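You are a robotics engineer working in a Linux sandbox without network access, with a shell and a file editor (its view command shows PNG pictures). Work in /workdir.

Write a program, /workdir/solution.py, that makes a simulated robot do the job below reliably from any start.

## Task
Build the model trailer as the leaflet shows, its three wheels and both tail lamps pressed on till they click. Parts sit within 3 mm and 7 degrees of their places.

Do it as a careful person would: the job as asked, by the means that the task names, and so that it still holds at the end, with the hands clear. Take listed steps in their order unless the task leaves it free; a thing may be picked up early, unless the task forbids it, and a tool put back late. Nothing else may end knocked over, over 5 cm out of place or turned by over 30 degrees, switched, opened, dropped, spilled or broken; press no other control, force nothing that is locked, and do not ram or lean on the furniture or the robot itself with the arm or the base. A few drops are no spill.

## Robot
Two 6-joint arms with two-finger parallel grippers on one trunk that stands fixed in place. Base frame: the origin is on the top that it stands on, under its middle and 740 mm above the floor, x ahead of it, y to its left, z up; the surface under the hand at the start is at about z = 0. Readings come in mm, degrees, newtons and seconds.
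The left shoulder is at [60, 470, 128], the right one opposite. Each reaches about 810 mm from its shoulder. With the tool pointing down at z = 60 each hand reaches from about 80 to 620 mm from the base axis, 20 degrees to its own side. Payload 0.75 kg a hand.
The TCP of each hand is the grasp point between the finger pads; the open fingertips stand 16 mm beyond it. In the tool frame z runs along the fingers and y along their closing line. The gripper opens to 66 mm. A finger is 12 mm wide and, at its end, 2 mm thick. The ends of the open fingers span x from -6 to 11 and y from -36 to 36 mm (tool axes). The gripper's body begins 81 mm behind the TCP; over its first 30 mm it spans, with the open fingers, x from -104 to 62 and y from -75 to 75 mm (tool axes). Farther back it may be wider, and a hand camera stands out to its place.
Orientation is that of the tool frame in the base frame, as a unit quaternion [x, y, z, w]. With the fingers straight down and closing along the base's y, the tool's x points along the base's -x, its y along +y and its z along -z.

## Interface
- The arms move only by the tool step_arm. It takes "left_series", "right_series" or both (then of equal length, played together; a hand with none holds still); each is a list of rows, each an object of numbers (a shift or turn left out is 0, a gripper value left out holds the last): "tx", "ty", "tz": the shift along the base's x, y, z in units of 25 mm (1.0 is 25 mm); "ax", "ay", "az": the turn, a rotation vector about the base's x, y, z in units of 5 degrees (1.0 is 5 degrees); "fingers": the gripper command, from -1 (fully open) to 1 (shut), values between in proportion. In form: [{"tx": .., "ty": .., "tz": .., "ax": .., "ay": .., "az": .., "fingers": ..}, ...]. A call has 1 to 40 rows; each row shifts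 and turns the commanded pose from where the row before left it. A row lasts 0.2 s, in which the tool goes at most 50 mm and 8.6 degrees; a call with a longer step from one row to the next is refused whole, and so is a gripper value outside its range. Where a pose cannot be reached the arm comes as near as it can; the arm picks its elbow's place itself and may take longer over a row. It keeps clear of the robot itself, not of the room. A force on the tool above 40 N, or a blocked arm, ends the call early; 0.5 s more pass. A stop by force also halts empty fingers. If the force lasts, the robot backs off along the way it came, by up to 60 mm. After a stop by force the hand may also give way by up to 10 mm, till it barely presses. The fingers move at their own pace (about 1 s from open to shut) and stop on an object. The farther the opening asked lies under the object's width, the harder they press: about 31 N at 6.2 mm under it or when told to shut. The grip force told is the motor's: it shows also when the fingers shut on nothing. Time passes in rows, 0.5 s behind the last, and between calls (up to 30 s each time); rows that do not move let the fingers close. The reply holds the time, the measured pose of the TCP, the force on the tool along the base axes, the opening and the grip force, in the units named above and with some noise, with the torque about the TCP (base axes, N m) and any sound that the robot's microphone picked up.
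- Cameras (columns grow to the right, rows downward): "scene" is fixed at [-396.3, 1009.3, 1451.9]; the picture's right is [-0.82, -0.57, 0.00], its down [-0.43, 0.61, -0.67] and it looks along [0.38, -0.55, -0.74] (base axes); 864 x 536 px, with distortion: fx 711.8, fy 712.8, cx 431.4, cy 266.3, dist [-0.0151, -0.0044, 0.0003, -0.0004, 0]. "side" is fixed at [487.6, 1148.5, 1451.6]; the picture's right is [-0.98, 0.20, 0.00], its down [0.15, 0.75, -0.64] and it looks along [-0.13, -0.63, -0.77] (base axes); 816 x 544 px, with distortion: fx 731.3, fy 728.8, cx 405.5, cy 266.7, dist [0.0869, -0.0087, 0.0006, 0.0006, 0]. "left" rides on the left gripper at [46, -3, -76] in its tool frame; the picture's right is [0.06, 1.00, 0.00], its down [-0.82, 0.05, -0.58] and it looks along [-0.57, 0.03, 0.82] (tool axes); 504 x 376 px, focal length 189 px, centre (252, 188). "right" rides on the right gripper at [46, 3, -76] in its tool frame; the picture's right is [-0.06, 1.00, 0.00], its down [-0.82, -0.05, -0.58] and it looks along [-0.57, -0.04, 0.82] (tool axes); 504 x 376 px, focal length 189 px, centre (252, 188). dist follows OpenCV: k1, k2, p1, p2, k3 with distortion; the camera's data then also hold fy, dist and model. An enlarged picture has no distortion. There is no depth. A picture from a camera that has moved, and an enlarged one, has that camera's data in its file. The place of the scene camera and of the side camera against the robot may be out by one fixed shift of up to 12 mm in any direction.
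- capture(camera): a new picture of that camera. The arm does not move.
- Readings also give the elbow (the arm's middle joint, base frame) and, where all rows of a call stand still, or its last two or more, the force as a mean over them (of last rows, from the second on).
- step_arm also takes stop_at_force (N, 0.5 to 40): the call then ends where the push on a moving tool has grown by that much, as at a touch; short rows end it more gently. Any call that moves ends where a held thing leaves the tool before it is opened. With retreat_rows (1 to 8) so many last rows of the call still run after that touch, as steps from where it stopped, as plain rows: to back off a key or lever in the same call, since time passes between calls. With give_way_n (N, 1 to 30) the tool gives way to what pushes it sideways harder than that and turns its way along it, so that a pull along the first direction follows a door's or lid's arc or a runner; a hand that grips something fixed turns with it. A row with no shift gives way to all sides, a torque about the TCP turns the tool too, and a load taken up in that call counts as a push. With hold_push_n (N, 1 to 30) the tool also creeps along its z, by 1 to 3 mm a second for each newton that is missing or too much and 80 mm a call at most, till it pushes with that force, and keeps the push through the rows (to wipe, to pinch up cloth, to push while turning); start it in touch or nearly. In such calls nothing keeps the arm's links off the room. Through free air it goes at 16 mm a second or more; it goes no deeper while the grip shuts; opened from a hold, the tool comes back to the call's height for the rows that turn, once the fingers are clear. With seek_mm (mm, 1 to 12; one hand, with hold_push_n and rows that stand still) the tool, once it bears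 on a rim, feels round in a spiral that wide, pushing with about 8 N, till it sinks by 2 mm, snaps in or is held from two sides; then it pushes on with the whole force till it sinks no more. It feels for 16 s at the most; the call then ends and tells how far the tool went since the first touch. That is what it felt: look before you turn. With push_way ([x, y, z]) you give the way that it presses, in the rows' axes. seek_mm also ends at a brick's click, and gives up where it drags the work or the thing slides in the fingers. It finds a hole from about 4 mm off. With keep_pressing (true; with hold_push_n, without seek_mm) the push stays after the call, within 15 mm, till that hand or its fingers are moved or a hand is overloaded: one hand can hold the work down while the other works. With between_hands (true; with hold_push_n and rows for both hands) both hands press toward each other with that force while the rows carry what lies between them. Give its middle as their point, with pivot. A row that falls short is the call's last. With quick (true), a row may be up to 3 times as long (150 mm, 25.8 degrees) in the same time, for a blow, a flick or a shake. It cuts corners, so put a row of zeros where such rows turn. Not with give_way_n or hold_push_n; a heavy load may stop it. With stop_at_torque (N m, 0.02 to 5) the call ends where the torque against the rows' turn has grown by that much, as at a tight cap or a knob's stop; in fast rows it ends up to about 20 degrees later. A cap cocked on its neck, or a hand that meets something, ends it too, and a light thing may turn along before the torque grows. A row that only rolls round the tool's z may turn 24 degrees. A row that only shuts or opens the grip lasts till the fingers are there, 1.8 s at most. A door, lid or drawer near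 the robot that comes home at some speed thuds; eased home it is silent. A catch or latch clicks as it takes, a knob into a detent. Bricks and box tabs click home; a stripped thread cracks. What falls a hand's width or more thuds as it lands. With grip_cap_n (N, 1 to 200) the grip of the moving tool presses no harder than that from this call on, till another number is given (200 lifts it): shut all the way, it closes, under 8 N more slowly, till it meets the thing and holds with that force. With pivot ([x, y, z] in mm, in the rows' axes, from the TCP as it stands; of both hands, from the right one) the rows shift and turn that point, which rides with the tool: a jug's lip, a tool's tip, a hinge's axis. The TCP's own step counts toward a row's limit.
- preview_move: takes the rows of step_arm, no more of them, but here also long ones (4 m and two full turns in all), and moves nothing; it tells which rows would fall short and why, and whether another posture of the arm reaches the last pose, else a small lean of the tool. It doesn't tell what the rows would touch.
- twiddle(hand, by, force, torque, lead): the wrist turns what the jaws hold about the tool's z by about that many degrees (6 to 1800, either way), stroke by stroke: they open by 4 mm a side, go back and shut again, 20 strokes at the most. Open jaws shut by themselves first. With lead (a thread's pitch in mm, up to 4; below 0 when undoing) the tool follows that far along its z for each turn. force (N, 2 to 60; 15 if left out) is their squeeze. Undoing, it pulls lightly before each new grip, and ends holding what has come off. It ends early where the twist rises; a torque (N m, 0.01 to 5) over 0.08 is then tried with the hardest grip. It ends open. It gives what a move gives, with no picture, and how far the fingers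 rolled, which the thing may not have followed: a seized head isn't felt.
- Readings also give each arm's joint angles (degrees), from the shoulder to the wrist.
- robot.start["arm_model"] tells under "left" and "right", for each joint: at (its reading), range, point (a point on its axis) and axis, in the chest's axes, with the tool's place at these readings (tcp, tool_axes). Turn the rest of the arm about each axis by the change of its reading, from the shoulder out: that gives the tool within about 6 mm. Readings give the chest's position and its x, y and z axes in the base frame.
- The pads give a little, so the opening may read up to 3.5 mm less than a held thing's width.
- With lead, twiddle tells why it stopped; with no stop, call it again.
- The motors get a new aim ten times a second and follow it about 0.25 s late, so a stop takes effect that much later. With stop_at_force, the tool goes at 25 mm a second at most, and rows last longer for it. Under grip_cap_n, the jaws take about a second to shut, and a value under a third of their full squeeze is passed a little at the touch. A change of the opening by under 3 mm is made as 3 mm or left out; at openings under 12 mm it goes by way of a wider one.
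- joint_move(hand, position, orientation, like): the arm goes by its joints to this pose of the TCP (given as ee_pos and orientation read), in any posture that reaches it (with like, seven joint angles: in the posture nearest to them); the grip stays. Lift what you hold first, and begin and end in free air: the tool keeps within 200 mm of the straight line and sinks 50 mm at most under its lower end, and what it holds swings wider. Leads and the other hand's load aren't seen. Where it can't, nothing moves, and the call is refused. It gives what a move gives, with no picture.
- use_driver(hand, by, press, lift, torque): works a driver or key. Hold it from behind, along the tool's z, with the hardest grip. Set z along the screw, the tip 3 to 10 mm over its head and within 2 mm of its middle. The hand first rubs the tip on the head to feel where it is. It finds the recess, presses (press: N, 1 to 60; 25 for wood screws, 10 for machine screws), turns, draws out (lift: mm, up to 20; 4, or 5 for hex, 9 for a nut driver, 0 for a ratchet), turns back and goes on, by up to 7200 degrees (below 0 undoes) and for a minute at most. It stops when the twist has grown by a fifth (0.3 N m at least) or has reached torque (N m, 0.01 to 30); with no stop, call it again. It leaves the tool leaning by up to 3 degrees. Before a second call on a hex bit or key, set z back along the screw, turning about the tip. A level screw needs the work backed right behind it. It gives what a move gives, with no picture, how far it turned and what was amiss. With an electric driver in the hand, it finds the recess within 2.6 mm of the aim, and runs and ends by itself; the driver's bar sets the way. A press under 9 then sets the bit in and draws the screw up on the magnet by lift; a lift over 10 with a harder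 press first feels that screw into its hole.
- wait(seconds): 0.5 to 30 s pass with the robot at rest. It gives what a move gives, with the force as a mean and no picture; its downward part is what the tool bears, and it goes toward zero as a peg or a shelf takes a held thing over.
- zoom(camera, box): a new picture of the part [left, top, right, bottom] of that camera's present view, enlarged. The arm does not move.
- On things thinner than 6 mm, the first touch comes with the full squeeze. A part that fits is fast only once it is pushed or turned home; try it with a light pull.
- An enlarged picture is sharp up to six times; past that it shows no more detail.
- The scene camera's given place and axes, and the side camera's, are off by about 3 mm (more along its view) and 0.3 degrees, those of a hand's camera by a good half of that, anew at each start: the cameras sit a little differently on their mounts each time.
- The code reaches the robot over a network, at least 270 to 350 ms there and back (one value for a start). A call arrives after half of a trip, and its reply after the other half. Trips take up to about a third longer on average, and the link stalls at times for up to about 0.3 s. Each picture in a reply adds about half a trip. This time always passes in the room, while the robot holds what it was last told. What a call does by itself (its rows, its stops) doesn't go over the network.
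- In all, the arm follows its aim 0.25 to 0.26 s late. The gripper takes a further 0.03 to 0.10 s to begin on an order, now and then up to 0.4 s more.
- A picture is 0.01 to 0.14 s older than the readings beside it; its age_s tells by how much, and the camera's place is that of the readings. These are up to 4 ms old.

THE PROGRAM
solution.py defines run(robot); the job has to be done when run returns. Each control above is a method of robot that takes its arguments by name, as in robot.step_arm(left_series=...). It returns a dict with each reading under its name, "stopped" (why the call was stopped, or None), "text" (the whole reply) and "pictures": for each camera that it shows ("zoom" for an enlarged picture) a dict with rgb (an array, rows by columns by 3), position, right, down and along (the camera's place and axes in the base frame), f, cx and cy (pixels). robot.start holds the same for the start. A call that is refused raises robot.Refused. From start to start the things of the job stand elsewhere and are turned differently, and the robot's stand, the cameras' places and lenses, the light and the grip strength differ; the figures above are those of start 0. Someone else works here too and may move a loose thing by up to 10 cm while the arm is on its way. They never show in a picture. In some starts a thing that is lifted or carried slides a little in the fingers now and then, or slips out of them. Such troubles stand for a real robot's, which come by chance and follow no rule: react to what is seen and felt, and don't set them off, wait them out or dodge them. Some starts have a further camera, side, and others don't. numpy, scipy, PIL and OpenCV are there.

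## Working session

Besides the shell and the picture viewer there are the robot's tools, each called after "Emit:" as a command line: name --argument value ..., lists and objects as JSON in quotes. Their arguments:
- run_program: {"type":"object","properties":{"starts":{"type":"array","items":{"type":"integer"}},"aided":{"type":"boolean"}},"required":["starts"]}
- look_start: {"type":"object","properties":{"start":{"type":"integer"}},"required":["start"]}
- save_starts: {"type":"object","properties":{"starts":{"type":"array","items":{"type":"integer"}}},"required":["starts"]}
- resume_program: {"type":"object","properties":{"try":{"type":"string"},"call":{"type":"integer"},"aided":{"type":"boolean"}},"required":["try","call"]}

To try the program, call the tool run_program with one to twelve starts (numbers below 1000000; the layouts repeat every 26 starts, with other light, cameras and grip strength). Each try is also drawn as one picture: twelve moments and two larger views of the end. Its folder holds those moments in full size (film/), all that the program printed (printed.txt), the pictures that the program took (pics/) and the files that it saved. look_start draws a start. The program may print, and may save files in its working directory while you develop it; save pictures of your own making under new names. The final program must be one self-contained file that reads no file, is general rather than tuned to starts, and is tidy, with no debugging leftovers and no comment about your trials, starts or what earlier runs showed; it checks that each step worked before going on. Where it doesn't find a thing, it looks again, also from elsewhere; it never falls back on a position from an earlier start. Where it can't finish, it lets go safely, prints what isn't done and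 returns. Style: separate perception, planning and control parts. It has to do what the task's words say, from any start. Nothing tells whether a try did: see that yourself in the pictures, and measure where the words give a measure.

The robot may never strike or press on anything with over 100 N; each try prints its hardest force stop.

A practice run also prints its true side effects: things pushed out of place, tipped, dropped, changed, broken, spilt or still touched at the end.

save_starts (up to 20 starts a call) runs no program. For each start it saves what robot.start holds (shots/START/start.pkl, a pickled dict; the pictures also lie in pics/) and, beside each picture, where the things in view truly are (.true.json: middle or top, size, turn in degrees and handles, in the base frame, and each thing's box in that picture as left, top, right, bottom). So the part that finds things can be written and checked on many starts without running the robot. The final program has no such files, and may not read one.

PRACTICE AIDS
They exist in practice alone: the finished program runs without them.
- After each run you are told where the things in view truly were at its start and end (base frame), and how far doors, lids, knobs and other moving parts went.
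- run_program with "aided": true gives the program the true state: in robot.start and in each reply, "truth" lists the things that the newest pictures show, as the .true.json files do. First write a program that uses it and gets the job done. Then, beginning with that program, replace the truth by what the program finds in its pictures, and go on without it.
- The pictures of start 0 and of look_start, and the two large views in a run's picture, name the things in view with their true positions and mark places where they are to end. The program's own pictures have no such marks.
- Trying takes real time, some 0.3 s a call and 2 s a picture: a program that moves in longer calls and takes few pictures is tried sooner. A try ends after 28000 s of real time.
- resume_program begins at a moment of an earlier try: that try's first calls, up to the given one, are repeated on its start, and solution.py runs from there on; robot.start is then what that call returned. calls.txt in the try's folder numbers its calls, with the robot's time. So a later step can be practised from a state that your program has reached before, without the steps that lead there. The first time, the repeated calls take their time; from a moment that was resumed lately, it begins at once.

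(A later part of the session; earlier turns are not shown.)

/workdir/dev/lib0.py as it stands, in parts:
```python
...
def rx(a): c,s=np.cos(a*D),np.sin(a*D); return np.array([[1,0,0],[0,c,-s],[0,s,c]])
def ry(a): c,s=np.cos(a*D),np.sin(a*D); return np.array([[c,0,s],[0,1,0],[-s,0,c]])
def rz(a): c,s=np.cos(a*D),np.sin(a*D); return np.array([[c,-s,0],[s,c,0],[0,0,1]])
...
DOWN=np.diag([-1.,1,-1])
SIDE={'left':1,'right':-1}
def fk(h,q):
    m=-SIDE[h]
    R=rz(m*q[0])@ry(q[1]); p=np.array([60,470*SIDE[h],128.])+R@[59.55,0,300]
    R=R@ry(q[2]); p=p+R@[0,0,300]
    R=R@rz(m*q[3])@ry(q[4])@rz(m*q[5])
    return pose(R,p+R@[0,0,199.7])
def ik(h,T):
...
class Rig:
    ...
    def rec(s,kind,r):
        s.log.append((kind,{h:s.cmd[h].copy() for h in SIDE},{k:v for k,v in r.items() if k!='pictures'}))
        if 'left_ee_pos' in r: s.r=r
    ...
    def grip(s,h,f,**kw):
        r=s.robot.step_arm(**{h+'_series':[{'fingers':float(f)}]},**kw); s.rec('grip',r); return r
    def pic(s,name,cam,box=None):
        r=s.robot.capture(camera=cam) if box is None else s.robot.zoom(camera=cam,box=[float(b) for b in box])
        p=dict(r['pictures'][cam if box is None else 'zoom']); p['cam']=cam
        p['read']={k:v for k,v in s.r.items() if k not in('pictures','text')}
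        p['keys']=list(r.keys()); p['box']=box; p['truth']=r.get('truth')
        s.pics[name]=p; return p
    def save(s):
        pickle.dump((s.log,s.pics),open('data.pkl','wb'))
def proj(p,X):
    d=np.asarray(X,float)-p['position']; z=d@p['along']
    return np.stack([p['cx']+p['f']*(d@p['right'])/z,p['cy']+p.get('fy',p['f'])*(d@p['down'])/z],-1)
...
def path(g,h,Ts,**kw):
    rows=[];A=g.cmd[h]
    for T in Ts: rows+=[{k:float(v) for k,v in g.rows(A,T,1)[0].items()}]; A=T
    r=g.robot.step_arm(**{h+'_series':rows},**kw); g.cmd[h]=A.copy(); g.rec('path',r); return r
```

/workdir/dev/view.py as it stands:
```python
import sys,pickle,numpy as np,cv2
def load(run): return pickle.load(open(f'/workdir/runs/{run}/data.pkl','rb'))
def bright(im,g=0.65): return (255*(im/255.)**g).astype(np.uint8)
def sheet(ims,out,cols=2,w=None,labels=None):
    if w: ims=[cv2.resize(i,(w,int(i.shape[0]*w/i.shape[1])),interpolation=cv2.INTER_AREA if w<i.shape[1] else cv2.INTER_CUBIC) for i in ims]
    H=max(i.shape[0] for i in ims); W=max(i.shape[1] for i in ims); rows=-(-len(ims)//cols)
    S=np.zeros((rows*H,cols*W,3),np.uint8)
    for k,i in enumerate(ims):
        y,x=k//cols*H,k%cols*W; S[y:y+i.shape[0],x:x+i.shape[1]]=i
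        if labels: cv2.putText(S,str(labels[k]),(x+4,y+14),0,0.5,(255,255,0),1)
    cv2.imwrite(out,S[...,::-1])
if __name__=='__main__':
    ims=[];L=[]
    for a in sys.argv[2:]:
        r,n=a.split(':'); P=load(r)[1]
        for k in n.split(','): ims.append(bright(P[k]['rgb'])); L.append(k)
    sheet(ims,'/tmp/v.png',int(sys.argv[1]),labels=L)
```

View /tmp/v.png

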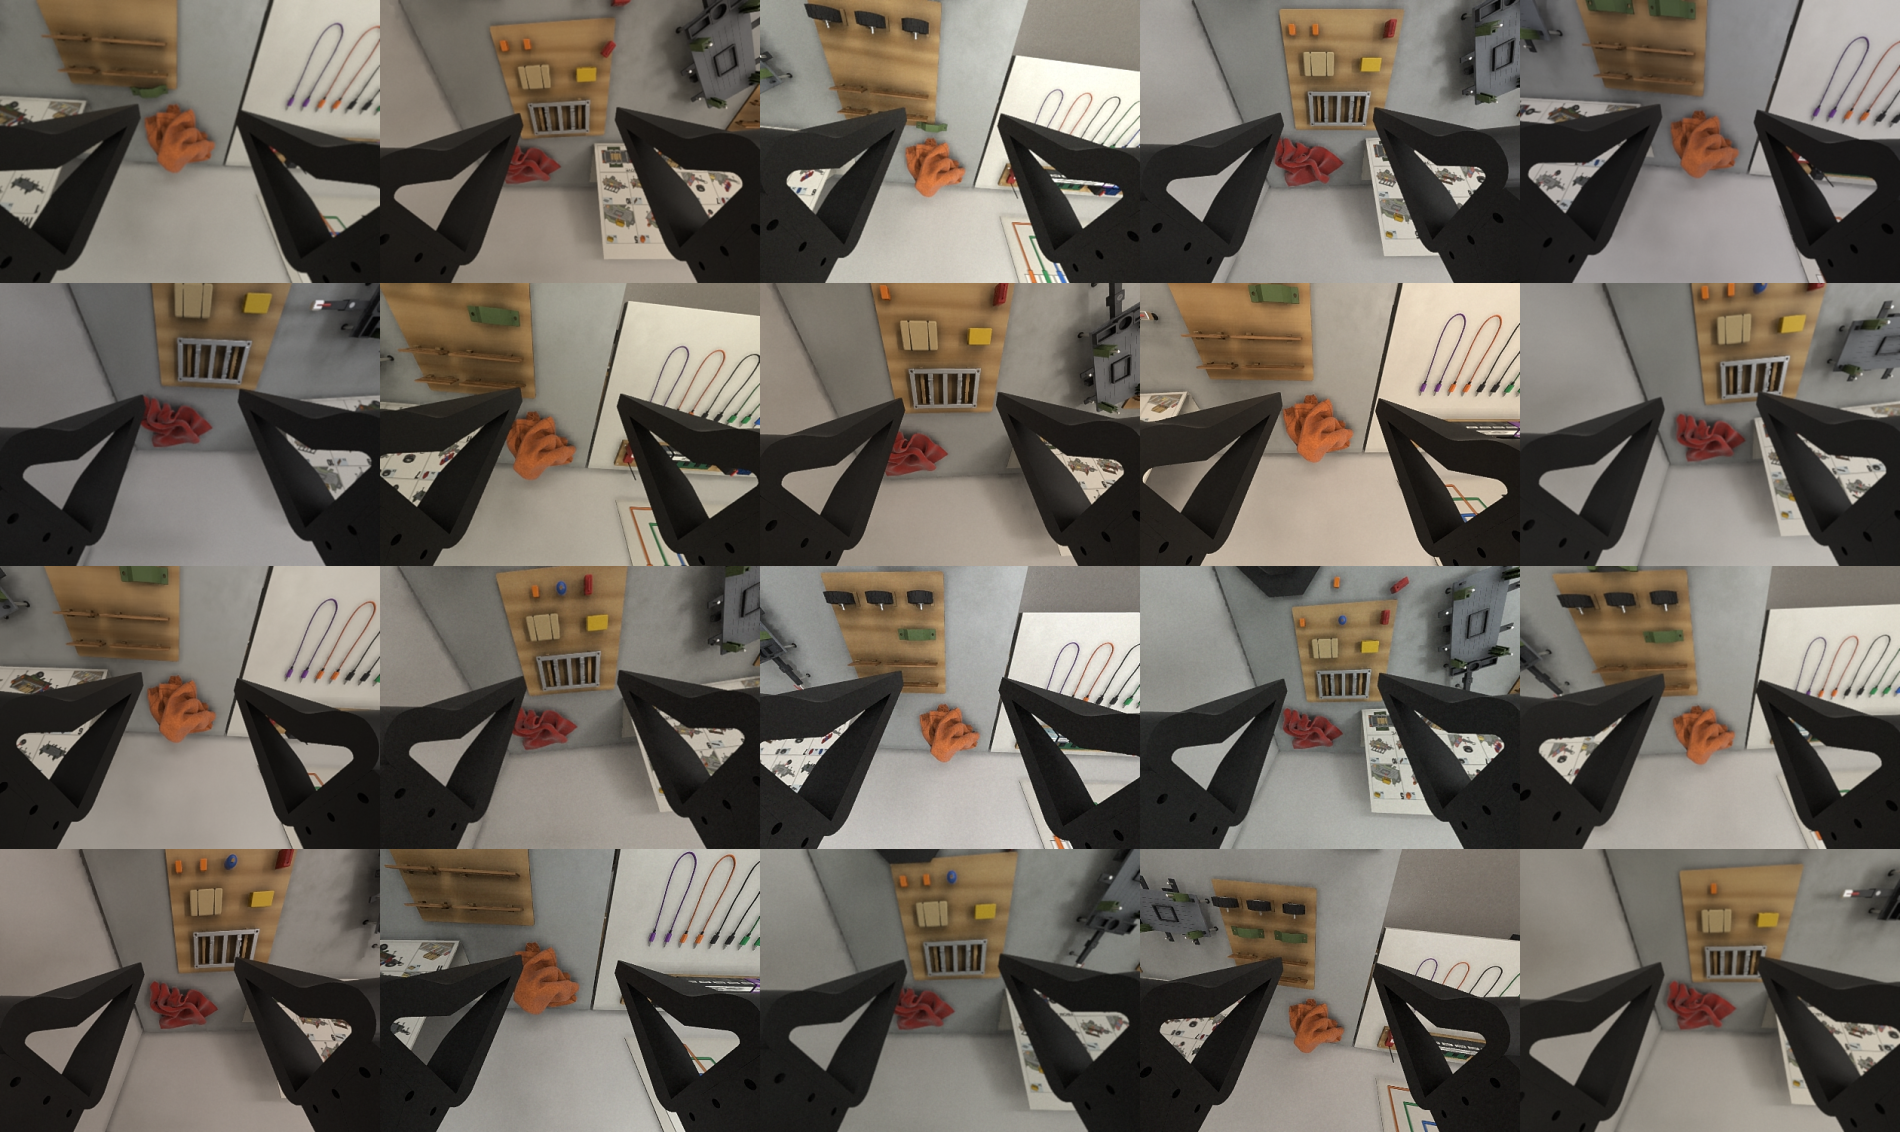

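```bash
mkdir -p /workdir/src && cd /workdir && cat > src/00_head.py <<'E'
"""Builds the model trailer with two soft arms, guided by their hand cameras.

The file has five parts: geometry, the shapes of the things, perception, control
of the arms, and planning with the steps of the leaflet. Lengths are in mm and
angles in degrees; a pose is a 4 x 4 matrix.
"""
import itertools

import cv2
import numpy as np
from scipy.spatial.transform import Rotation

cv2.setNumThreads(1)

# =============================================================================
# Geometry
# =============================================================================

RAD = np.pi / 180
X, Y, Z = np.eye(3)


def unit(v):
    v = np.asarray(v, float)
    return v / np.maximum(np.linalg.norm(v, axis=-1, keepdims=True), 1e-12)


def norm(v):
    return float(np.linalg.norm(v))


def wrap(angle, period=360):
    return (angle + period / 2) % period - period / 2


def pose(rotation=None, position=(0, 0, 0)):
    T = np.eye(4)
    if rotation is not None:
        T[:3, :3] = rotation
    T[:3, 3] = position
    return T


def shift(x=0., y=0., z=0.):
    return pose(None, (x, y, z))


def turn(rotvec):
    return pose(cv2.Rodrigues(np.asarray(rotvec, float) * RAD)[0])


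def rot_x(angle):
    return turn(X * angle)


def rot_y(angle):
    return turn(Y * angle)


def rot_z(angle):
    return turn(Z * angle)


def inv(T):
    return pose(T[:3, :3].T, -T[:3, :3].T @ T[:3, 3])


def apply(T, points):
    return np.asarray(points, float) @ T[:3, :3].T + T[:3, 3]


def yaw_of(T):
    return np.arctan2(T[1, 0], T[0, 0]) / RAD


def angle_between(a, b):
    return np.arccos(np.clip(unit(a) @ unit(b), -1, 1)) / RAD


def nudged(T, step):
    """T shifted by step[:3] and turned about its own origin by step[3:] (outer axes)."""
    return pose(turn(step[3:])[:3, :3] @ T[:3, :3], T[:3, 3] + step[:3])


def difference(A, B):
    """The step that nudges pose A to pose B."""
    rotvec = Rotation.from_matrix(B[:3, :3] @ A[:3, :3].T).as_rotvec(degrees=True)
    return np.concatenate([B[:3, 3] - A[:3, 3], rotvec])


def aligning(a, b):
    """The shortest turn that takes direction a to direction b."""
    axis = np.cross(unit(a), unit(b))
    if norm(axis) < 1e-9:
        axis = np.cross(a, X if abs(unit(a)[0]) < 0.9 else Y)
    return turn(unit(axis) * angle_between(a, b))


def level(T, z=0.):
    """T set upright on a surface at height z."""
    return shift(T[0, 3], T[1, 3], z) @ rot_z(yaw_of(T))


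E
cat > src/10_shape.py <<'E'
# =============================================================================
# Shapes: convex solids, which hide things and collide, and points on their edges
# =============================================================================

CORNER, LIMB, GROOVE, PAINT = range(4)
SLABS = 5
FAR = 1e4


class Shape:
    """A rigid thing. Each solid is the cut of five slabs; each edge point holds its
    place, its tangent, the normals of its two faces, its rounding and its kind."""

    def __init__(self, spacing=2., tint=None):
        self.spacing = spacing
        self.tint = tint
        self.edges = np.zeros((0, 15))
        self.normals = np.zeros((0, SLABS, 3))
        self.bounds = np.zeros((0, SLABS, 2))

    def solid(self, normals, bounds, T=np.eye(4)):
        spare = SLABS - len(normals)
        normals = np.array(list(normals) + [Z] * spare, float) @ T[:3, :3].T
        bounds = np.array(list(bounds) + [(-FAR, FAR)] * spare, float)
        self.normals = np.concatenate([self.normals, [normals]])
        self.bounds = np.concatenate([self.bounds, [bounds + (normals @ T[:3, 3])[:, None]]])

    def points(self, places, tangents, faces_a, faces_b, rounding, kind, T, weight=1.):
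        count = len(places)
        axes = [np.broadcast_to(v, (count, 3)) @ T[:3, :3].T for v in (tangents, faces_a, faces_b)]
        rows = np.hstack([apply(T, places), *axes, np.tile([rounding, kind, weight], (count, 1))])
        self.edges = np.vstack([self.edges, rows])

    def line(self, a, b, face_a, face_b, rounding=0., kind=CORNER, T=np.eye(4), weight=1.):
        a, b = np.array(a, float), np.array(b, float)
        count = max(1, int(round(norm(b - a) / self.spacing - 0.6)))
        places = a + (np.arange(count)[:, None] + 1) / (count + 1) * (b - a)
        if kind == CORNER:
            places = places - rounding * (np.array(face_a) + face_b)
        self.points(places, unit(b - a), face_a, face_b, rounding, kind, T, weight)

    def box_edges(self, lo, hi, rounding=0.5, skip="", T=np.eye(4), weight=1.):
        """The edges of a box, but for those of the faces named in skip, as in "-z +x"."""
        ends = np.array([lo, hi], float)
        for along in range(3):
            i, j = (along + 1) % 3, (along + 2) % 3
            for si, sj in itertools.product((0, 1), repeat=2):
                if "-+"[si] + "xyz"[i] in skip or "-+"[sj] + "xyz"[j] in skip:
                    continue
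                a, b = ends.copy()
                a[i] = b[i] = ends[si, i]
                a[j] = b[j] = ends[sj, j]
                self.line(a, b, np.eye(3)[i] * (2 * si - 1), np.eye(3)[j] * (2 * sj - 1),
                          rounding, T=T, weight=weight)

    def block(self, lo, hi, T=np.eye(4)):
        self.solid(np.eye(3), zip(lo, hi), T)

    def box(self, lo, hi, rounding=0.5, skip="", T=np.eye(4), weight=1.):
        self.block(lo, hi, T)
        self.box_edges(lo, hi, rounding, skip, T, weight)

    def pocket(self, outer, inner, z0, z1, T=np.eye(4)):
        """Four walls round a rectangle; outer and inner are half sizes."""
        (ox, oy), (ix, iy) = outer, inner
        self.box_edges((-ox, -oy, z0), (ox, oy, z1), 0.7, T=T)
        for half in (T, T @ rot_z(180)):
            self.block((ix, -oy, z0), (ox, oy, z1), half)
            self.block((-ox, iy, z0), (ox, oy, z1), half)
            for z, face, rounding in ((z1, Z, 0.5), (z0 + 0.1, -Z, 0.3)):
                self.line((ix, -iy, z), (ix, iy, z), face, -X, rounding, T=half)
                self.line((-ix, iy, z), (ix, iy, z), face, -Y, rounding, T=half)

    def ring(self, radius, z, face=1, wall=1, rounding=0., kind=CORNER, T=np.eye(4), weight=1.):
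        """A circle round z between a flat face (1 up, -1 down) and a wall (1 outer, -1 inner)."""
        count = max(10, int(2 * np.pi * radius / self.spacing))
        angles = np.arange(count) * 2 * np.pi / count
        out = np.stack([np.cos(angles), np.sin(angles), 0 * angles], 1)
        places = out * (radius - wall * rounding) + Z * (z - face * rounding)
        second = face * Z if kind == PAINT else wall * out
        self.points(places, np.cross(Z, out), face * Z, second, rounding, kind, T, weight)

    def drum(self, radius, z0, z1, T=np.eye(4)):
        sides = [rot_z(45 * k)[:3, 0] for k in range(4)]
        self.solid(sides + [Z], [(-0.93 * radius, 0.93 * radius)] * 4 + [(z0, z1)], T)

    def rod(self, radius, z0, z1, T=np.eye(4), weight=1.):
        """A cylinder round z, with its two outlines."""
        self.drum(radius, z0, z1, T)
        for a, b in ((z0, z1), (z1, z0)):
            self.line(Z * a, Z * b, X, Y, radius, LIMB, T, weight)

    def add(self, other, T=np.eye(4), edges=True):
        R = T[:3, :3]
        for normals, bounds in zip(other.normals, other.bounds):
            self.solid(normals, bounds, T)
        if edges:
            e = other.edges
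            moved = [apply(T, e[:, :3])] + [e[:, k:k + 3] @ R.T for k in (3, 6, 9)] + [e[:, 12:]]
            self.edges = np.vstack([self.edges, np.hstack(moved)])
        return self

    def outline(self, eye):
        """The edge points that face an eye: their rows, places and outward directions."""
        e = self.edges
        place, tangent, a, b, kind = e[:, :3], e[:, 3:6], e[:, 6:9], e[:, 9:12], e[:, 13]
        rounding = e[:, 12:13]
        to_eye = eye - place
        sight = unit(to_eye)
        see_a, see_b = (a * sight).sum(1) > 0.03, (b * sight).sum(1) > 0.03
        out = unit(np.cross(tangent, sight))
        limb = kind == LIMB
        out[~limb & ((out * (a + b)).sum(1) < 0)] *= -1
        across = to_eye - tangent * (to_eye * tangent).sum(1, keepdims=True)
        sine = np.minimum(rounding / np.linalg.norm(across, axis=1, keepdims=True), 0.9)
        grazing = np.sqrt(1 - sine ** 2) * out + sine * unit(across)
        crease = see_a & see_b & ~limb
        places = place + rounding * np.where(crease[:, None], unit(a + b), grazing)
        rows = np.flatnonzero((see_a | see_b | limb) & (np.abs((tangent * sight).sum(1)) < 0.97))
        return rows, places[rows], out[rows], crease[rows]

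    def hides(self, eye, points, grow=0., slack=0.4):
        """Whether a solid, grown by so much, lies between the eye and each point."""
        if not len(points) or not len(self.normals):
            return np.zeros(len(points), bool)
        rays = (points - eye).astype(np.float32)
        limit = 1 - slack / np.linalg.norm(rays, axis=1)
        enter = np.zeros((len(self.normals), len(rays)), np.float32)
        leave = np.tile(limit, (len(self.normals), 1))
        for k in range(SLABS):
            normals = self.normals[:, k]
            rate = normals.astype(np.float32) @ rays.T
            rate[np.abs(rate) < 1e-6] = 1e-6
            lo, hi = ((self.bounds[:, k, side] + g - normals @ eye).astype(np.float32)[:, None] / rate
                      for side, g in ((0, -grow), (1, grow)))
            enter = np.maximum(enter, np.minimum(lo, hi))
            leave = np.minimum(leave, np.maximum(lo, hi))
        return (enter < leave).any(0)

    def clearance(self, points):
        """About how far each point lies outside the shape; below 0 inside."""
        along = np.einsum("mkc,nc->nmk", self.normals, points)
        return np.maximum(self.bounds[..., 0] - along, along - self.bounds[..., 1]).max(2).min(1)


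E
cat > src/12_models.py <<'E'
def mirrors(sx=(1, -1), sy=(1, -1)):
    return [np.diag([a, b, 1., 1.]) for a in sx for b in sy]


DECK = 47.
G = dict(deck=47., deck0=41., xf=-114., xr=96., w=48., post=79., pin=91., cheek=64.5, cheeky=32.5, slot=2.5,
         fo_x=25.5, fo_y=17.5, fi_x=22.5, fi_y=14.5, fz=52., hx=-100., hy=30., ho_x=10., ho_y=17.5, hi_x=7.5, hi_y=15., hz=57.,
         bo=13., bi=10.5, bz=59., ax=8., az=28., ay=55., ah=7., bx=39., bw=6., by=74., bz0=40., bz1=44., py=64.5, pz=54., pr=2.5,
         lx=89., ly=36., lw=2., ll=4., lz=53., dw=6., dz0=33., dz1=43., dx=-191., sx=-143., sw=8., sz0=32., sz1=48., ring=3.8, ringi=2.8,
         gx=68., px=75., pyy=43., pw=5., legx=84., legf=-100., legy=40., jx=-176., foot=6., legr=2.5, footz=2.)


def chassis_shape(g=G):
    s = Shape(2.5)
    D = g['deck']
    s.box((g['xf'], -g['w'], g['deck0']), (g['xr'], g['w'], D), 0.7)
    for y in range(-30, 31, 10):
        s.line((-68, y, D + 0.1), (68, y, D + 0.1), Z, Z, kind=GROOVE)
    s.pocket((g['fo_x'], g['fo_y']), (g['fi_x'], g['fi_y']), D, g['fz'])
    for M in mirrors():
        px, py, w, sl = g['px'], g['pyy'], g['pw'], g['slot']
        s.box((px - w, py - w, D), (px + w, py + w, g['post']), 0.5, "-x -y", M)
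        for a, b in ((-w, -sl), (sl, w)):
            s.box((g['cheek'], py + a, D), (px - w, py + b, g['post']), 0.4, "+x", M)
            s.box((px + a, g['cheeky'], D), (px + b, py - w, g['post']), 0.4, "+y", M)
        s.rod(g['pr'], g['post'], g['pin'] - 1, M @ shift(px, py))
        B = shift(g['ax']) @ M
        s.box((g['bx'] - g['bw'], g['w'], g['bz0']), (g['bx'] + g['bw'], g['by'], g['bz1']), 0.6, "-y", B)
        s.rod(g['pr'], g['bz1'], g['pz'] - 1, B @ shift(g['bx'], g['py']))
    for M in mirrors(sx=(1,)):
        s.pocket((g['ho_x'], g['ho_y']), (g['hi_x'], g['hi_y']), D, g['hz'], M @ shift(g['hx'], g['hy']))
        h = g['ah']
        s.box((g['ax'] - h, 0, g['az'] - h), (g['ax'] + h, g['ay'], g['az'] + h), 1.2, "-y", M)
        for r in ('ring', 'ringi'):
            s.ring(g[r], g['ay'] + 0.2, kind=PAINT, T=M @ shift(g['ax'], 0, g['az']) @ rot_x(-90))
        s.box((g['lx'] - g['lw'], g['ly'] - g['ll'], D), (g['lx'] + g['lw'], g['ly'] + g['ll'], g['lz']), 0.5, "", M)
        for x in (g['legx'], g['legf']):
            s.rod(g['legr'], 2, g['deck0'], M @ shift(x, g['legy']))
            s.ring(g['foot'], g['footz'], T=M @ shift(x, g['legy']))
    b = g['bo']
    s.box_edges((-b, -b, D), (b, b, g['bz']), 1.0, "-y +y", shift(g['hx']))
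    s.ring(g['bi'], g['bz'], 1, -1, 0.3, T=shift(g['hx']))
    s.block((-b, -b, D), (b, b, g['bz'] - 0.3), shift(g['hx']))
    s.box((g['dx'], -g['dw'], g['dz0']), (g['xf'], g['dw'], g['dz1']), 1., "+x -x")
    s.box((g['sx'] - g['sw'], -g['sw'], g['sz0']), (g['sx'] + g['sw'], g['sw'], g['sz1']), 1.2)
    for r in ('ring', 'ringi'):
        s.ring(g[r], g['sz1'] + 0.2, kind=PAINT, T=shift(g['sx']))
    s.ring(g['foot'], g['footz'], T=shift(g['jx']))
    s.block((-210, -6, 33), (-191, 6, 52))
    return s


E
cat > src/20_vision.py <<'E'
# =============================================================================
# Perception: fitting shapes to the edges in pictures
# =============================================================================

class View:
    """A picture with its camera; T is the camera's pose in the frame that poses are fitted in."""

    def __init__(self, picture, T=None):
        self.rgb = np.asarray(picture["rgb"])
        self.height, self.width = self.rgb.shape[:2]
        self.f = float(picture["f"])
        self.focal = np.array([self.f, picture.get("fy", self.f)])
        self.centre = np.array([picture["cx"], picture["cy"]]) - 0.5
        self.dist = list(picture.get("dist", (0, 0)))[:2]
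        axes = np.array([picture[k] for k in ("right", "down", "along")]).T
        self.given = pose(Rotation.from_matrix(axes).as_matrix(), picture["position"])
        self.T = self.given if T is None else T
        self.tones = cv2.GaussianBlur(100 * np.log(self.rgb.astype(np.float32) + 25), (0, 0), 0.7)

    def project(self, points):
        local = (np.asarray(points, float) - self.T[:3, 3]) @ self.T[:3, :3]
        plane = local[..., :2] / np.maximum(local[..., 2:], 1e-3)
        if self.dist[0]:
            r2 = np.minimum((plane ** 2).sum(-1, keepdims=True), 1)
            plane = plane * (1 + self.dist[0] * r2 + self.dist[1] * r2 ** 2)
        return self.centre + self.focal * plane

    def ray(self, pixels):
        plane = (np.asarray(pixels, float) - self.centre) / self.focal
        plane = plane / (1 + self.dist[0] * (plane ** 2).sum(-1, keepdims=True))
        return np.concatenate([plane, np.ones_like(plane[..., :1])], -1) @ self.T[:3, :3].T

    def on_level(self, pixels, z):
        rays = self.ray(pixels)
        return self.T[:3, 3] + rays * (z - self.T[2, 3]) / np.minimum(rays[..., 2:], -1e-3)

    def shows(self, pixels, margin=3):
        return ((pixels > margin) & (pixels < np.array([self.width, self.height]) - 1 - margin)).all(-1)


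def sample(image, pixels):
    """The image at an array (n, m, 2) of pixel places."""
    return cv2.remap(image, pixels.astype(np.float32), None, cv2.INTER_LINEAR, borderMode=cv2.BORDER_REPLICATE)


class Outline:
    """The edge points of a shape that one view should show, in the shape's own frame."""

    def __init__(self, shape, T, view, screens=(), most=900):
        eye = apply(inv(T), view.T[:3, 3])
        rows, places, out, crease = shape.outline(eye)
        keep = np.flatnonzero(view.shows(view.project(apply(T, places))))
        for other, U, grow in screens:
            to_other = inv(U) @ T
            keep = keep[~other.hides(apply(to_other, eye), apply(to_other, places[keep]), grow)]
        keep = keep[np.linspace(0, len(keep) - 1, min(len(keep), most)).astype(int)]
        keep = keep[~shape.hides(eye, places[keep] + 0.6 * unit(eye - places[keep]), -0.35)]
        self.view = view
        self.places, self.out, self.crease = places[keep], out[keep], crease[keep]
        edges = shape.edges[rows[keep]]
        self.rows = rows[keep]
        self.tangents, self.kinds, self.weights = edges[:, 3:6], edges[:, 13], edges[:, 14]

    def pixels(self, T):
        """Where the points lie in the picture, and the outward normals there."""
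        project = self.view.project
        pixels = project(apply(T, self.places))
        along = unit(project(apply(T, self.places + 0.1 * self.tangents)) - pixels)
        normals = along[:, ::-1] * (1, -1)
        outward = project(apply(T, self.places + 0.1 * self.out)) - pixels
        normals[(normals * outward).sum(1) < 0] *= -1
        return pixels, normals

    def measure(self, T, reach):
        """Finds the few best edges within reach (pixels) across each point."""
        self.origin, self.normals = pixels, normals = self.pixels(T)
        steps = np.arange(-int(reach) - 3, int(reach) + 4)
        line = pixels[:, None] + steps[:, None] * normals[:, None]
        side = 1.5 * normals[:, None, ::-1] * (1, -1)
        before, middle, after = (sample(self.view.tones, line + k * side) for k in (-1, 0, 1))
        profile = (before + middle + after) / 3
        across = np.sqrt(((profile[:, 3:-1] - profile[:, 1:-3]) ** 2).mean(2)) / 2
        lengthwise = np.sqrt(((after - before)[:, 2:-2] ** 2).mean(2)) / 3
        response = across - 0.7 * lengthwise
        grey = profile.mean(2)
        valley = (np.minimum(grey[:, 4:], grey[:, :-4]) + (grey[:, 4:] + grey[:, :-4]) / 2) / 2 - grey[:, 2:-2]
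        grooves = self.kinds == GROOVE
        response[grooves] = 0.6 * valley[grooves]
        left, mid, right = response[:, :-2], response[:, 1:-1], response[:, 2:]
        peaks = np.where((mid >= left) & (mid > right), mid, 0)
        best = np.argsort(-peaks, axis=1)[:, :4]
        fine = np.clip((left - right) / (2 * np.minimum(left + right - 2 * mid, -1e-6)), -0.5, 0.5)
        self.offsets = steps[3:-3][best] + np.take_along_axis(fine, best, 1)
        strength = np.maximum(np.take_along_axis(peaks, best, 1), 0)
        self.merits = strength ** 2 / (strength ** 2 + 1.5 ** 2) * np.sqrt(strength / (strength[:, :1] + 1e-6))

    def match(self, T, spread):
        """For each point: how far off its likeliest edge lies, and how much that counts."""
        moved = ((self.view.project(apply(T, self.places)) - self.origin) * self.normals).sum(1)
        errors = self.offsets - moved[:, None]
        odds = self.merits * np.exp(-0.5 * (errors / spread) ** 2)
        total = odds.sum(1)
        return (odds * errors).sum(1) / (total + 1e-9), total / (total + 0.25) * 1.25

    def slopes(self, T):
        """Pixels across each point per mm of shift and per degree of turn of the shape."""
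        camera = self.view.T
        world = apply(T, self.places)
        local = (world - camera[:3, 3]) @ camera[:3, :3]
        depth = local[:, 2:]
        pull = np.hstack([self.normals, -(self.normals * local[:, :2]).sum(1, keepdims=True) / depth])
        pull = (pull * self.view.f / depth) @ camera[:3, :3].T
        return np.hstack([pull, np.cross(world - T[:3, 3], pull) * RAD])


class Fit:
    """A fitted pose, the share of its visible edges that were found, and its certainty."""

    def __init__(self, T, support=0., count=0, information=np.zeros((6, 6)), outlines=()):
        self.T, self.support, self.count = T, support, count
        self.information, self.outlines = information, outlines


def certainty(mm, degrees, axes=np.eye(4)):
    """The information matrix of a pose that may be off by so much along and about these axes."""
    sigma = np.concatenate([np.broadcast_to(mm, 3), np.broadcast_to(degrees, 3)]).astype(float)
    R = np.kron(np.eye(2), axes[:3, :3])
    return R @ np.diag(sigma ** -2) @ R.T


def fit_shape(shape, start, views, prior, reach=2., screens=(), anchor=None):
    """Moves a shape from start onto the edges that lie within reach (mm) in the views.
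    prior is the certainty that holds it to the anchor pose (by default to start)."""
    T = start
    anchor = start if anchor is None else anchor
    result = Fit(start)
    for mm in [reach, 0.4 * reach, 0.4] if reach > 2.2 else [reach, 0.4]:
        outlines = [o for o in (Outline(shape, T, view, screens) for view in views) if len(o.places) > 3]
        if not outlines:
            return Fit(start)
        spans = []
        for o in outlines:
            distance = np.median((apply(T, o.places) - o.view.T[:3, 3]) @ o.view.T[:3, 2])
            scale = o.view.f / distance
            spans.append((max(1.2, 0.6 * mm * scale), max(0.7, 0.15 * scale)))
            o.measure(T, min(40, 2.2 * spans[-1][0] + 1))
        for stage in np.linspace(0, 1, 6):
            information, pull, found, weight = np.zeros((6, 6)), np.zeros(6), 0., 0.
            for o, (wide, narrow) in zip(outlines, spans):
                spread = max(narrow, wide * 0.4 ** stage)
                errors, trust = o.match(T, spread)
                slopes = o.slopes(T)
                weighted = slopes.T * (trust * o.weights / (2 * spread) ** 2)
                information += weighted @ slopes
                pull += weighted @ errors
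                counts = o.weights * np.where(o.crease & (o.kinds == CORNER), 0.3, 1)
                found += trust @ counts
                weight += counts.sum()
            T = nudged(T, np.linalg.solve(information + prior, pull + prior @ difference(T, anchor)))
        result = Fit(T, found / weight, sum(len(o.places) for o in outlines), information, outlines)
    return result


def edge_maps(view, blur):
    """For eight directions, how near (within blur pixels) each pixel is to an edge across it."""
    shrink = min(1., 1.5 / blur)
    tones = view.tones
    if shrink < 1:
        tones = cv2.resize(tones, None, fx=shrink, fy=shrink, interpolation=cv2.INTER_AREA)
    gx, gy = (cv2.Sobel(tones, cv2.CV_32F, *order, scale=1 / 8) for order in ((1, 0), (0, 1)))
    third = np.full((1, 3), 1 / 3, np.float32)
    xx, xy, yy = (cv2.transform(m, third) for m in (gx * gx, gx * gy, gy * gy))
    maps = []
    for angle in np.arange(8) * np.pi / 8:
        c, s = float(np.cos(angle)), float(np.sin(angle))
        power = np.maximum(c * c * xx + 2 * c * s * xy + s * s * yy, 0)
        clean = power / (power + 12 * np.maximum(xx + yy - power, 0) + 6)
        near = cv2.GaussianBlur(clean, (0, 0), 0.8)
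        maps.append(near - 0.5 * cv2.blur(clean, (13, 13)))
    return np.stack(maps), shrink


def search_shape(shape, poses, view, shifts, blur, screens=(), best=3, most=250):
    """Tries each pose at each shift (mm) against the view; gives the best few with their scores."""
    maps, shrink = edge_maps(view, blur)
    found = []
    for T in poses:
        outline = Outline(shape, T, view, screens, most)
        if len(outline.places) < 8:
            continue
        normals = outline.pixels(T)[1]
        bins = np.round(np.arctan2(normals[:, 1], normals[:, 0]) * 8 / np.pi).astype(int) % 8
        pixels = view.project(apply(T, outline.places) + shifts[:, None])
        inside = view.shows(pixels, 1 / shrink)
        cells = np.where(inside[..., None], (pixels + 0.5) * shrink, 0).astype(int)
        weights = outline.weights * np.where(outline.crease, 0.3, 1)
        scores = (maps[bins, cells[..., 1], cells[..., 0]] * inside) @ weights / weights.sum()
        found += [(scores[k], shift(*shifts[k]) @ T) for k in np.argsort(-scores)[:best]]
    return sorted(found, key=lambda f: -f[0])[:best]


def grid(reach, step, axes=(X, Y)):
    """Shifts on a square grid, within reach of no shift."""
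    ticks = np.arange(-int(reach / step), int(reach / step) + 1) * step
    cells = np.array(list(itertools.product(ticks, repeat=len(axes)))) @ np.array(axes)
    return cells[np.linalg.norm(cells, axis=1) <= reach + 1e-6]


E
cat > dev/dv.py <<'E'
import os
os.environ['OMP_NUM_THREADS']=os.environ['OPENBLAS_NUM_THREADS']='1'
import sys,glob,pickle,time; sys.path.insert(0,'/workdir/dev')
for _f in sorted(glob.glob('/workdir/src/*.py')): exec(compile(open(_f).read(),_f,'exec'))
from view import load,bright,sheet
np.set_printoptions(precision=2,suppress=True,linewidth=200)
def draw(view,items,scale=1,screens=(),im=None):
    if im is None:
        im=bright(view.rgb).copy()
        if scale!=1: im=cv2.resize(im,None,fx=scale,fy=scale,interpolation=cv2.INTER_CUBIC)
    for shape,T in items:
        o=Outline(shape,T,view,[s for s in screens if s[0] is not shape])
        if len(o.places)==0: continue
        o.measure(T,4); e,t=o.match(T,1.0)
        for p,w in zip((o.origin+0.5)*scale-0.5,t):
            cv2.circle(im,(int(p[0]*16),int(p[1]*16)),16,(0,255,0) if w>0.5 else (255,0,0),-1,cv2.LINE_AA,4)
    return im
def readpose(r,h): return pose(Rotation.from_quat(r[h+'_orientation']).as_matrix(),r[h+'_ee_pos'])
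def truth_chassis(truth):
    t=[t for t in truth if 'chassis' in t['name']][0]
    return shift(*t['centre'][:2])@rot_z(t['yaw'])@shift(57)
E
cat > /tmp/t.py <<'E'
import sys; sys.path.insert(0,'/workdir/dev')
from dv import *
S=chassis_shape(); print(S.edges.shape,S.normals.shape)
ims=[];fits=[]
for run in ['004_start3','004_start4','004_start19','004_start8']:
    L,P=load(run)
    for cam in('scene','side'):
        vs=[View(P[cam+k]) for k in('chB','chA')]
        T0=truth_chassis(L[0][2]['truth'] if L[0][2].get('truth') else P['scenechA']['truth'])
        t=time.time()
        c=search_shape(S,[T0],vs[0],grid(30,2),2*vs[0].f/1300)
        t1=time.time()
        f=fit_shape(S,c[0][1],vs,certainty(10,1),3)
        print(run,cam,c[0][0],f.support,f.count,difference(T0,f.T),t1-t,time.time()-t1)
        fits.append((f.T,vs,f.support))
        ims.append(draw(vs[0],[(S,f.T)]));ims.append(draw(vs[1],[(S,f.T)]))
sheet([ims[k] for k in(6,9,10,15)],'/tmp/v.png',2)
E
python3 /tmp/t.py
```

```text
(3095, 15) (57, 5, 3)
004_start3 scene 0.3300418513635035 0.7781613206731086 1529 [12.24 -5.32 -1.64 -0.63 -0.65 -0.42] 0.03249549865722656 0.06740117073059082
004_start3 side 0.35803595569495594 0.7365045105330517 1506 [ 3.74  0.    2.6  -0.06 -0.02 -0.11] 0.026775121688842773 0.06323075294494629
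004_start4 scene 0.23529118426489165 0.6045086052358062 1407 [ 7.74  5.92  2.6   0.14 -0.34  0.48] 0.032173871994018555 0.06059575080871582
004_start4 side 0.35907276258828363 0.6217688996632558 1427 [-1.54  2.52  2.18  0.07 -0.02  0.37] 0.02980351448059082 0.06401944160461426
004_start19 scene 0.3273796605052153 0.604359907390946 1447 [ 4.35 -0.18  3.67 -0.21  0.11  0.49] 0.033827781677246094 0.06410622596740723
004_start19 side 0.33580054752280136 0.6687090181296856 1424 [ 0.53 -7.54  1.99 -0.16  0.07  0.25] 0.03196907043457031 0.06511592864990234
004_start8 scene 0.3411887111308091 0.712215878095893 1444 [ 5.93  2.36 -1.04 -0.16  0.01  0.1 ] 0.031346797943115234 0.06641125679016113
004_start8 side 0.35250310076377056 0.7209297428685473 1465 [ 1.76 -1.81  3.95 -0.36 -0.05 -0.04] 0.0338592529296875 0.06955766677856445
```

View /tmp/v.png

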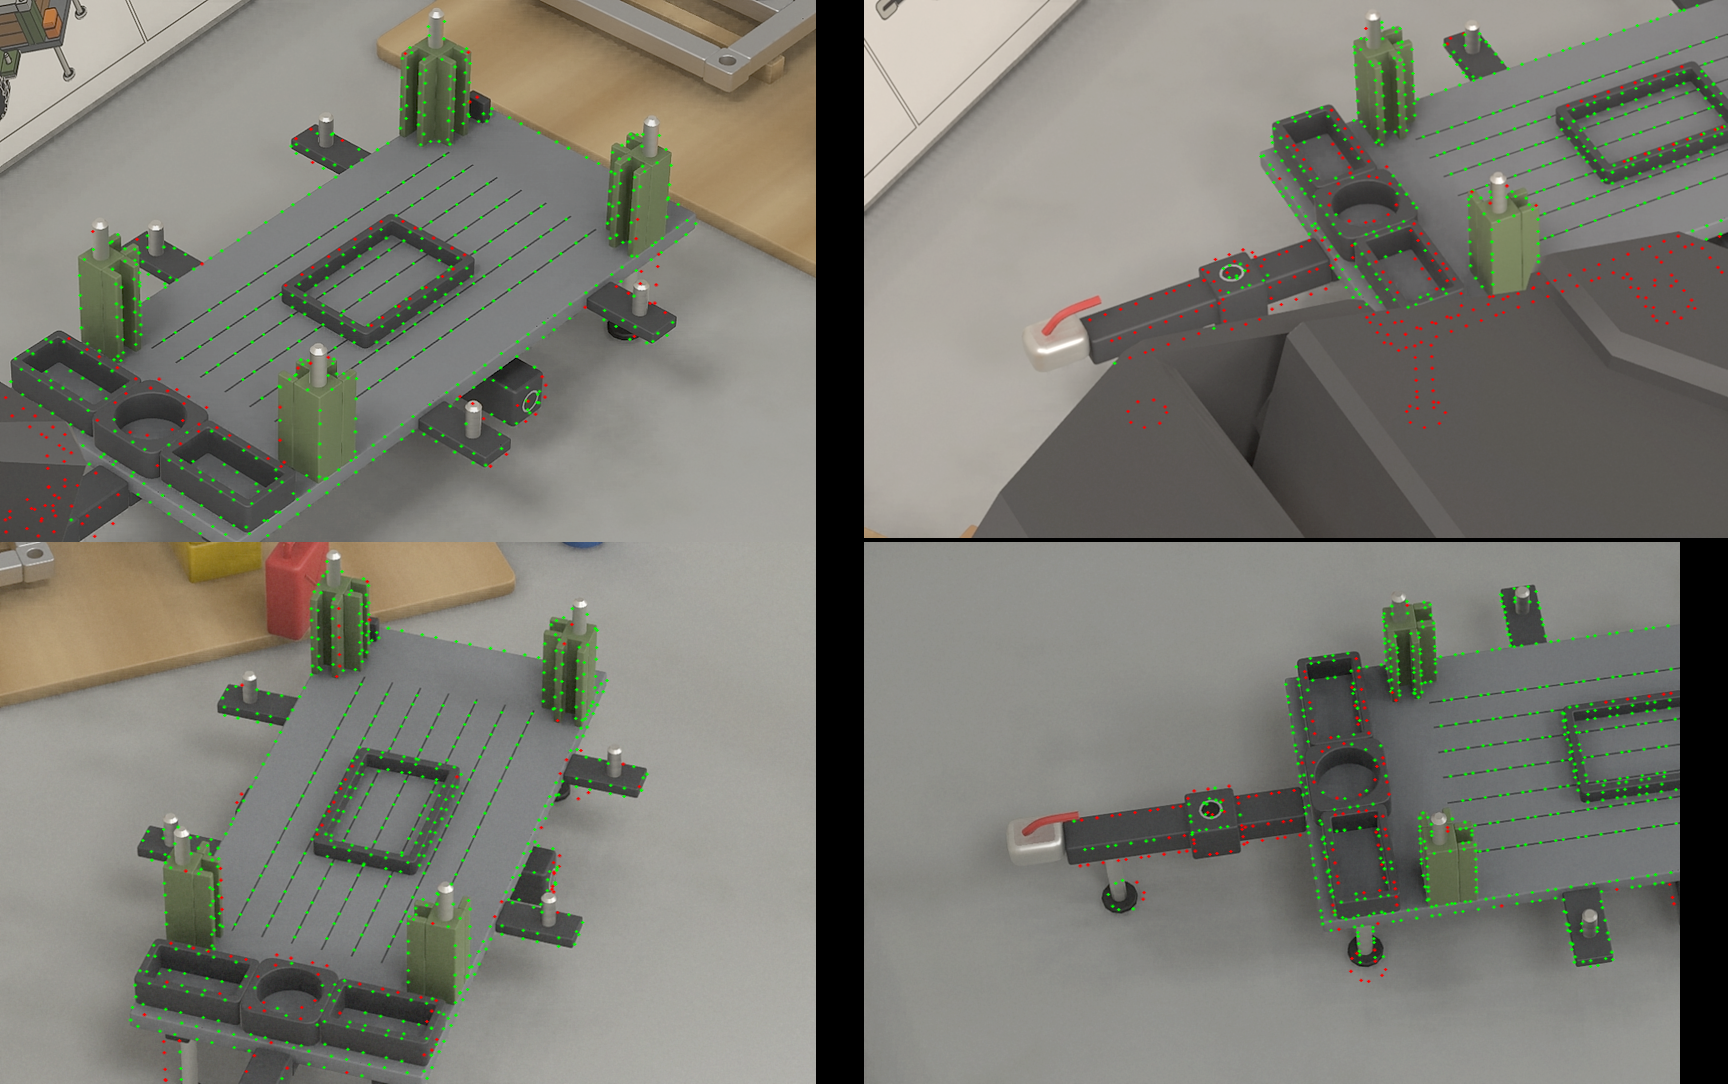

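```bash
cd /workdir && cat >> dev/lib0.py <<'E'
def jm(g,h,T):
    try:
        r=g.robot.joint_move(hand=h,position=T[:3,3].tolist(),orientation=Rot.from_matrix(T[:3,:3]).as_quat().tolist())
    except g.robot.Refused as e:
        open('out.txt','a').write(f'refused {h} {T[:3,3]} {e}\n'); return None
    g.cmd[h]=T.copy(); g.rec('jm',r)
    if r['stopped']: open('out.txt','a').write(f"stop {r['stopped']}\n")
    return r
def aimed(h,X,dist,tilt=0,roll=0,lean=0):
    # tool pose whose camera sees X at distance dist, a bit above the fingertips
    a=np.degrees(np.arctan2(X[1]-470*SIDE[h],X[0]-60))
    R=rz(a)@ry(-tilt)@rx(lean)@rz(roll)@DOWN
    d=R@[-np.sin(15*D),0,np.cos(15*D)]
    return pose(R,np.array(X)-dist*d-R@[46,0,-76])
E
cat > solution.py <<'E'
import sys; sys.path.insert(0,'/workdir/dev')
from lib0 import *
def run(robot):
    g=Rig(robot); s=robot.start; rng=np.random.default_rng(1)
    T={}
    for t in s['truth']: T.setdefault(t['name'],[]).append(t)
    ch=T['trailer chassis'][0]; Rc=rz(ch['yaw']); c=np.array(ch['centre'])+Rc@[57,0,0]
    home=dict(g.cmd); Z2=[126,10,378,198]; Z3=[168,60,336,185]
    for h in SIDE:
        # parts
        names=['trailer wheel','trailer mudguard','long side board','short end board'] if h=='left' else ['jerry can','model gas bottle','model tool chest','roof tent case','roof rack']
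        X=[(n.split()[-2]+n.split()[-1],np.array(T[n][0]['centre'])) for n in names]
        if h=='right':
            t=T['roof tent case'][0]; X.append(('lamp',np.array(t['centre'])+rz(t['yaw'])@[5,-65,-3]))
        for n,x in X:
            for k,(roll,lean) in enumerate([(0,0),(80,20),(-100,-20)]):
                if jm(g,h,aimed(h,x,150,0,roll,lean)): g.pic(f'{n}{k}',h,Z2 if n[-4:] in('oard','rack','uard') else Z3)
        jm(g,h,aimed(h,c,250,15))
        for k,(dx,tilt,roll,lean) in enumerate([(0,10,0,0),(50,15,90,0),(-90,10,-90,0),(0,20,170,0),(-140,30,0,20),(60,45,0,0),(0,35,40,-30),(-100,45,-40,0)]):
            if jm(g,h,aimed(h,c+Rc@[dx,0,0],205,tilt,roll,lean)): g.pic(f'{h}C{k}',h,Z2)
        q0=ik(h,aimed(h,c,175,12)); jm(g,h,aimed(h,c,220,12)); jm(g,h,fk(h,q0)); g.log.append(('mark',h,None))
        for k in range(16):
            jm(g,h,fk(h,q0+rng.uniform(-1,1,6)*[1,1.5,1.5,1.5,1.5,1.5])); g.pic(f'{h}S{k}',h,Z2)
        jm(g,h,aimed(h,c,250,15))
        jm(g,h,pose(DOWN,[300,SIDE[h]*470,300])@pose(ry(-30)))
        for k,f in enumerate([-1,-0.3,0.4,1]):
            g.grip(h,f); g.pic(f'{h}F{k}',h); g.pic(f'{h}Fz{k}',h,[160,100,344,237])
        jm(g,h,home[h])
        g.save()
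E
```

```text
(no output)
```

Emit:
run_program --starts '[4,7,15]' --aided true

```text
start 4: the program ran to its end; ended at 247 s after 192 calls; force stops 0; side effects: none; picture: runs/008_start4/film.png
truly, at the start (base frame, mm): trailer chassis middle [339.0, 1.0, 46.0], turned -91.0 degrees; trailer mudguard middle [300.0, 372.0, 15.0], turned -90.0 degrees; long side board middle [370.0, 350.0, 22.0], turned -90.0 degrees; short end board middle [370.0, 224.0, 22.0], turned -90.0 degrees; jerry can middle [220.0, -230.0, 26.0], turned -90.0 degrees; trailer mudguard middle [153.0, 237.0, 13.0], turned -33.0 degrees; long side board middle [430.0, 350.0, 22.0], turned -90.0 degrees; short end board middle [430.0, 224.0, 22.0], turned -90.0 degrees; jerry can middle [167.0, -208.0, 20.0], turned 121.0 degrees; model gas bottle middle [220.0, -332.0, 25.0], turned -90.0 degrees; model tool chest middle [285.0, -260.0, 18.0], turned -90.0 degrees; roof rack middle [395.0, -330.0, 21.0], turned -90.0 degrees; roof tent case middle [285.0, -380.0, 16.0], turned -90.0 degrees; trailer wheel middle [235.0, 393.0, 32.0], turned -90.0 degrees; trailer wheel middle [235.0, 308.0, 32.0], turned -90.0 degrees; trailer wheel middle [235.0, 223.0, 32.0], turned -90.0 degrees
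truly, at the end (base frame, mm): trailer chassis middle [339.0, 1.0, 46.0], turned -91.0 degrees; trailer mudguard middle [300.0, 372.0, 15.0], turned -90.0 degrees; long side board middle [370.0, 350.0, 22.0], turned -90.0 degrees; short end board middle [370.0, 224.0, 22.0], turned -90.0 degrees; jerry can middle [220.0, -230.0, 26.0], turned -90.0 degrees; trailer mudguard middle [153.0, 237.0, 13.0], turned -33.0 degrees; long side board middle [430.0, 350.0, 22.0], turned -90.0 degrees; short end board middle [430.0, 224.0, 22.0], turned -90.0 degrees; jerry can middle [167.0, -208.0, 20.0], turned 121.0 degrees; model gas bottle middle [220.0, -332.0, 25.0], turned -90.0 degrees; model tool chest middle [285.0, -260.0, 18.0], turned -90.0 degrees; roof rack middle [395.0, -330.0, 21.0], turned -90.0 degrees; roof tent case middle [285.0, -380.0, 16.0], turned -90.0 degrees; trailer wheel middle [235.0, 393.0, 32.0], turned -90.0 degrees; trailer wheel middle [235.0, 308.0, 32.0], turned -90.0 degrees; trailer wheel middle [235.0, 223.0, 32.0], turned -90.0 degrees

start 7: the program ran to its end; ended at 243 s after 192 calls; force stops 0; side effects: none; picture: runs/008_start7/film.png
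truly, at the start (base frame, mm): trailer chassis middle [296.0, 33.0, 46.0], turned -160.0 degrees; trailer mudguard middle [300.0, 372.0, 15.0], turned -90.0 degrees; long side board middle [370.0, 350.0, 22.0], turned -90.0 degrees; short end board middle [370.0, 224.0, 22.0], turned -90.0 degrees; jerry can middle [220.0, -230.0, 26.0], turned -90.0 degrees; trailer mudguard middle [171.0, 301.0, 12.0], turned -93.0 degrees; long side board middle [430.0, 350.0, 22.0], turned -90.0 degrees; short end board middle [430.0, 224.0, 22.0], turned -90.0 degrees; jerry can middle [143.0, -232.0, 20.0], turned 18.0 degrees; model gas bottle middle [220.0, -332.0, 25.0], turned -90.0 degrees; model tool chest middle [285.0, -260.0, 18.0], turned -90.0 degrees; roof rack middle [395.0, -330.0, 21.0], turned -90.0 degrees; roof tent case middle [285.0, -380.0, 16.0], turned -90.0 degrees; trailer wheel middle [236.0, 393.0, 32.0], turned -90.0 degrees; trailer wheel middle [236.0, 308.0, 32.0], turned -90.0 degrees; trailer wheel middle [236.0, 223.0, 32.0], turned -90.0 degrees
truly, at the end (base frame, mm): trailer chassis middle [296.0, 33.0, 46.0], turned -160.0 degrees; trailer mudguard middle [321.0, 372.0, 15.0], turned -104.0 degrees; long side board middle [370.0, 350.0, 22.0], turned -90.0 degrees; short end board middle [370.0, 224.0, 22.0], turned -90.0 degrees; jerry can middle [220.0, -230.0, 26.0], turned -90.0 degrees; trailer mudguard middle [171.0, 301.0, 12.0], turned -93.0 degrees; long side board middle [430.0, 350.0, 22.0], turned -90.0 degrees; short end board middle [430.0, 224.0, 22.0], turned -90.0 degrees; jerry can middle [143.0, -232.0, 20.0], turned 18.0 degrees; model gas bottle middle [220.0, -332.0, 25.0], turned -90.0 degrees; model tool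 chest middle [285.0, -260.0, 18.0], turned -90.0 degrees; roof rack middle [395.0, -330.0, 21.0], turned -90.0 degrees; roof tent case middle [285.0, -380.0, 16.0], turned -90.0 degrees; trailer wheel middle [279.0, 397.0, 22.0], turned -48.0 degrees; trailer wheel middle [236.0, 308.0, 32.0], turned -90.0 degrees; trailer wheel middle [236.0, 223.0, 32.0], turned -90.0 degrees

start 15: the program ran to its end; ended at 233 s after 188 calls; force stops 0; side effects: none; picture: runs/008_start15/film.png
truly, at the start (base frame, mm): trailer chassis middle [255.0, -53.0, 46.0], turned 9.0 degrees; trailer mudguard middle [250.0, 372.0, 15.0], turned -90.0 degrees; long side board middle [320.0, 350.0, 22.0], turned -90.0 degrees; short end board middle [320.0, 224.0, 22.0], turned -90.0 degrees; jerry can middle [187.0, -228.0, 26.0], turned -93.0 degrees; trailer mudguard middle [112.0, 316.0, 13.0], turned 133.0 degrees; long side board middle [380.0, 350.0, 22.0], turned -90.0 degrees; short end board middle [380.0, 224.0, 22.0], turned -90.0 degrees; jerry can middle [184.0, -278.0, 26.0], turned -93.0 degrees; model gas bottle middle [181.0, -330.0, 25.0], turned -93.0 degrees; model tool chest middle [250.0, -262.0, 18.0], turned -93.0 degrees; roof rack middle [356.0, -338.0, 21.0], turned -93.0 degrees; roof tent case middle [243.0, -382.0, 16.0], turned -93.0 degrees; trailer wheel middle [185.0, 393.0, 32.0], turned -90.0 degrees; trailer wheel middle [185.0, 308.0, 32.0], turned -90.0 degrees; trailer wheel middle [185.0, 223.0, 32.0], turned -90.0 degrees
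truly, at the end (base frame, mm): trailer chassis middle [237.0, -58.0, 46.0], turned 6.0 degrees; trailer mudguard middle [250.0, 372.0, 15.0], turned -90.0 degrees; long side board middle [320.0, 350.0, 22.0], turned -90.0 degrees; short end board middle [320.0, 224.0, 22.0], turned -90.0 degrees; jerry can middle [187.0, -228.0, 26.0], turned -93.0 degrees; trailer mudguard middle [112.0, 316.0, 13.0], turned 133.0 degrees; long side board middle [380.0, 350.0, 22.0], turned -90.0 degrees; short end board middle [380.0, 224.0, 22.0], turned -90.0 degrees; jerry can middle [184.0, -278.0, 26.0], turned -93.0 degrees; model gas bottle middle [181.0, -330.0, 25.0], turned -93.0 degrees; model tool chest middle [250.0, -262.0, 18.0], turned -93.0 degrees; roof rack middle [356.0, -338.0, 21.0], turned -93.0 degrees; roof tent case middle [243.0, -382.0, 16.0], turned -93.0 degrees; trailer wheel middle [206.0, 396.0, 25.0], turned -79.0 degrees; trailer wheel middle [185.0, 308.0, 32.0], turned -90.0 degrees; trailer wheel middle [185.0, 223.0, 32.0], turned -90.0 degrees
```

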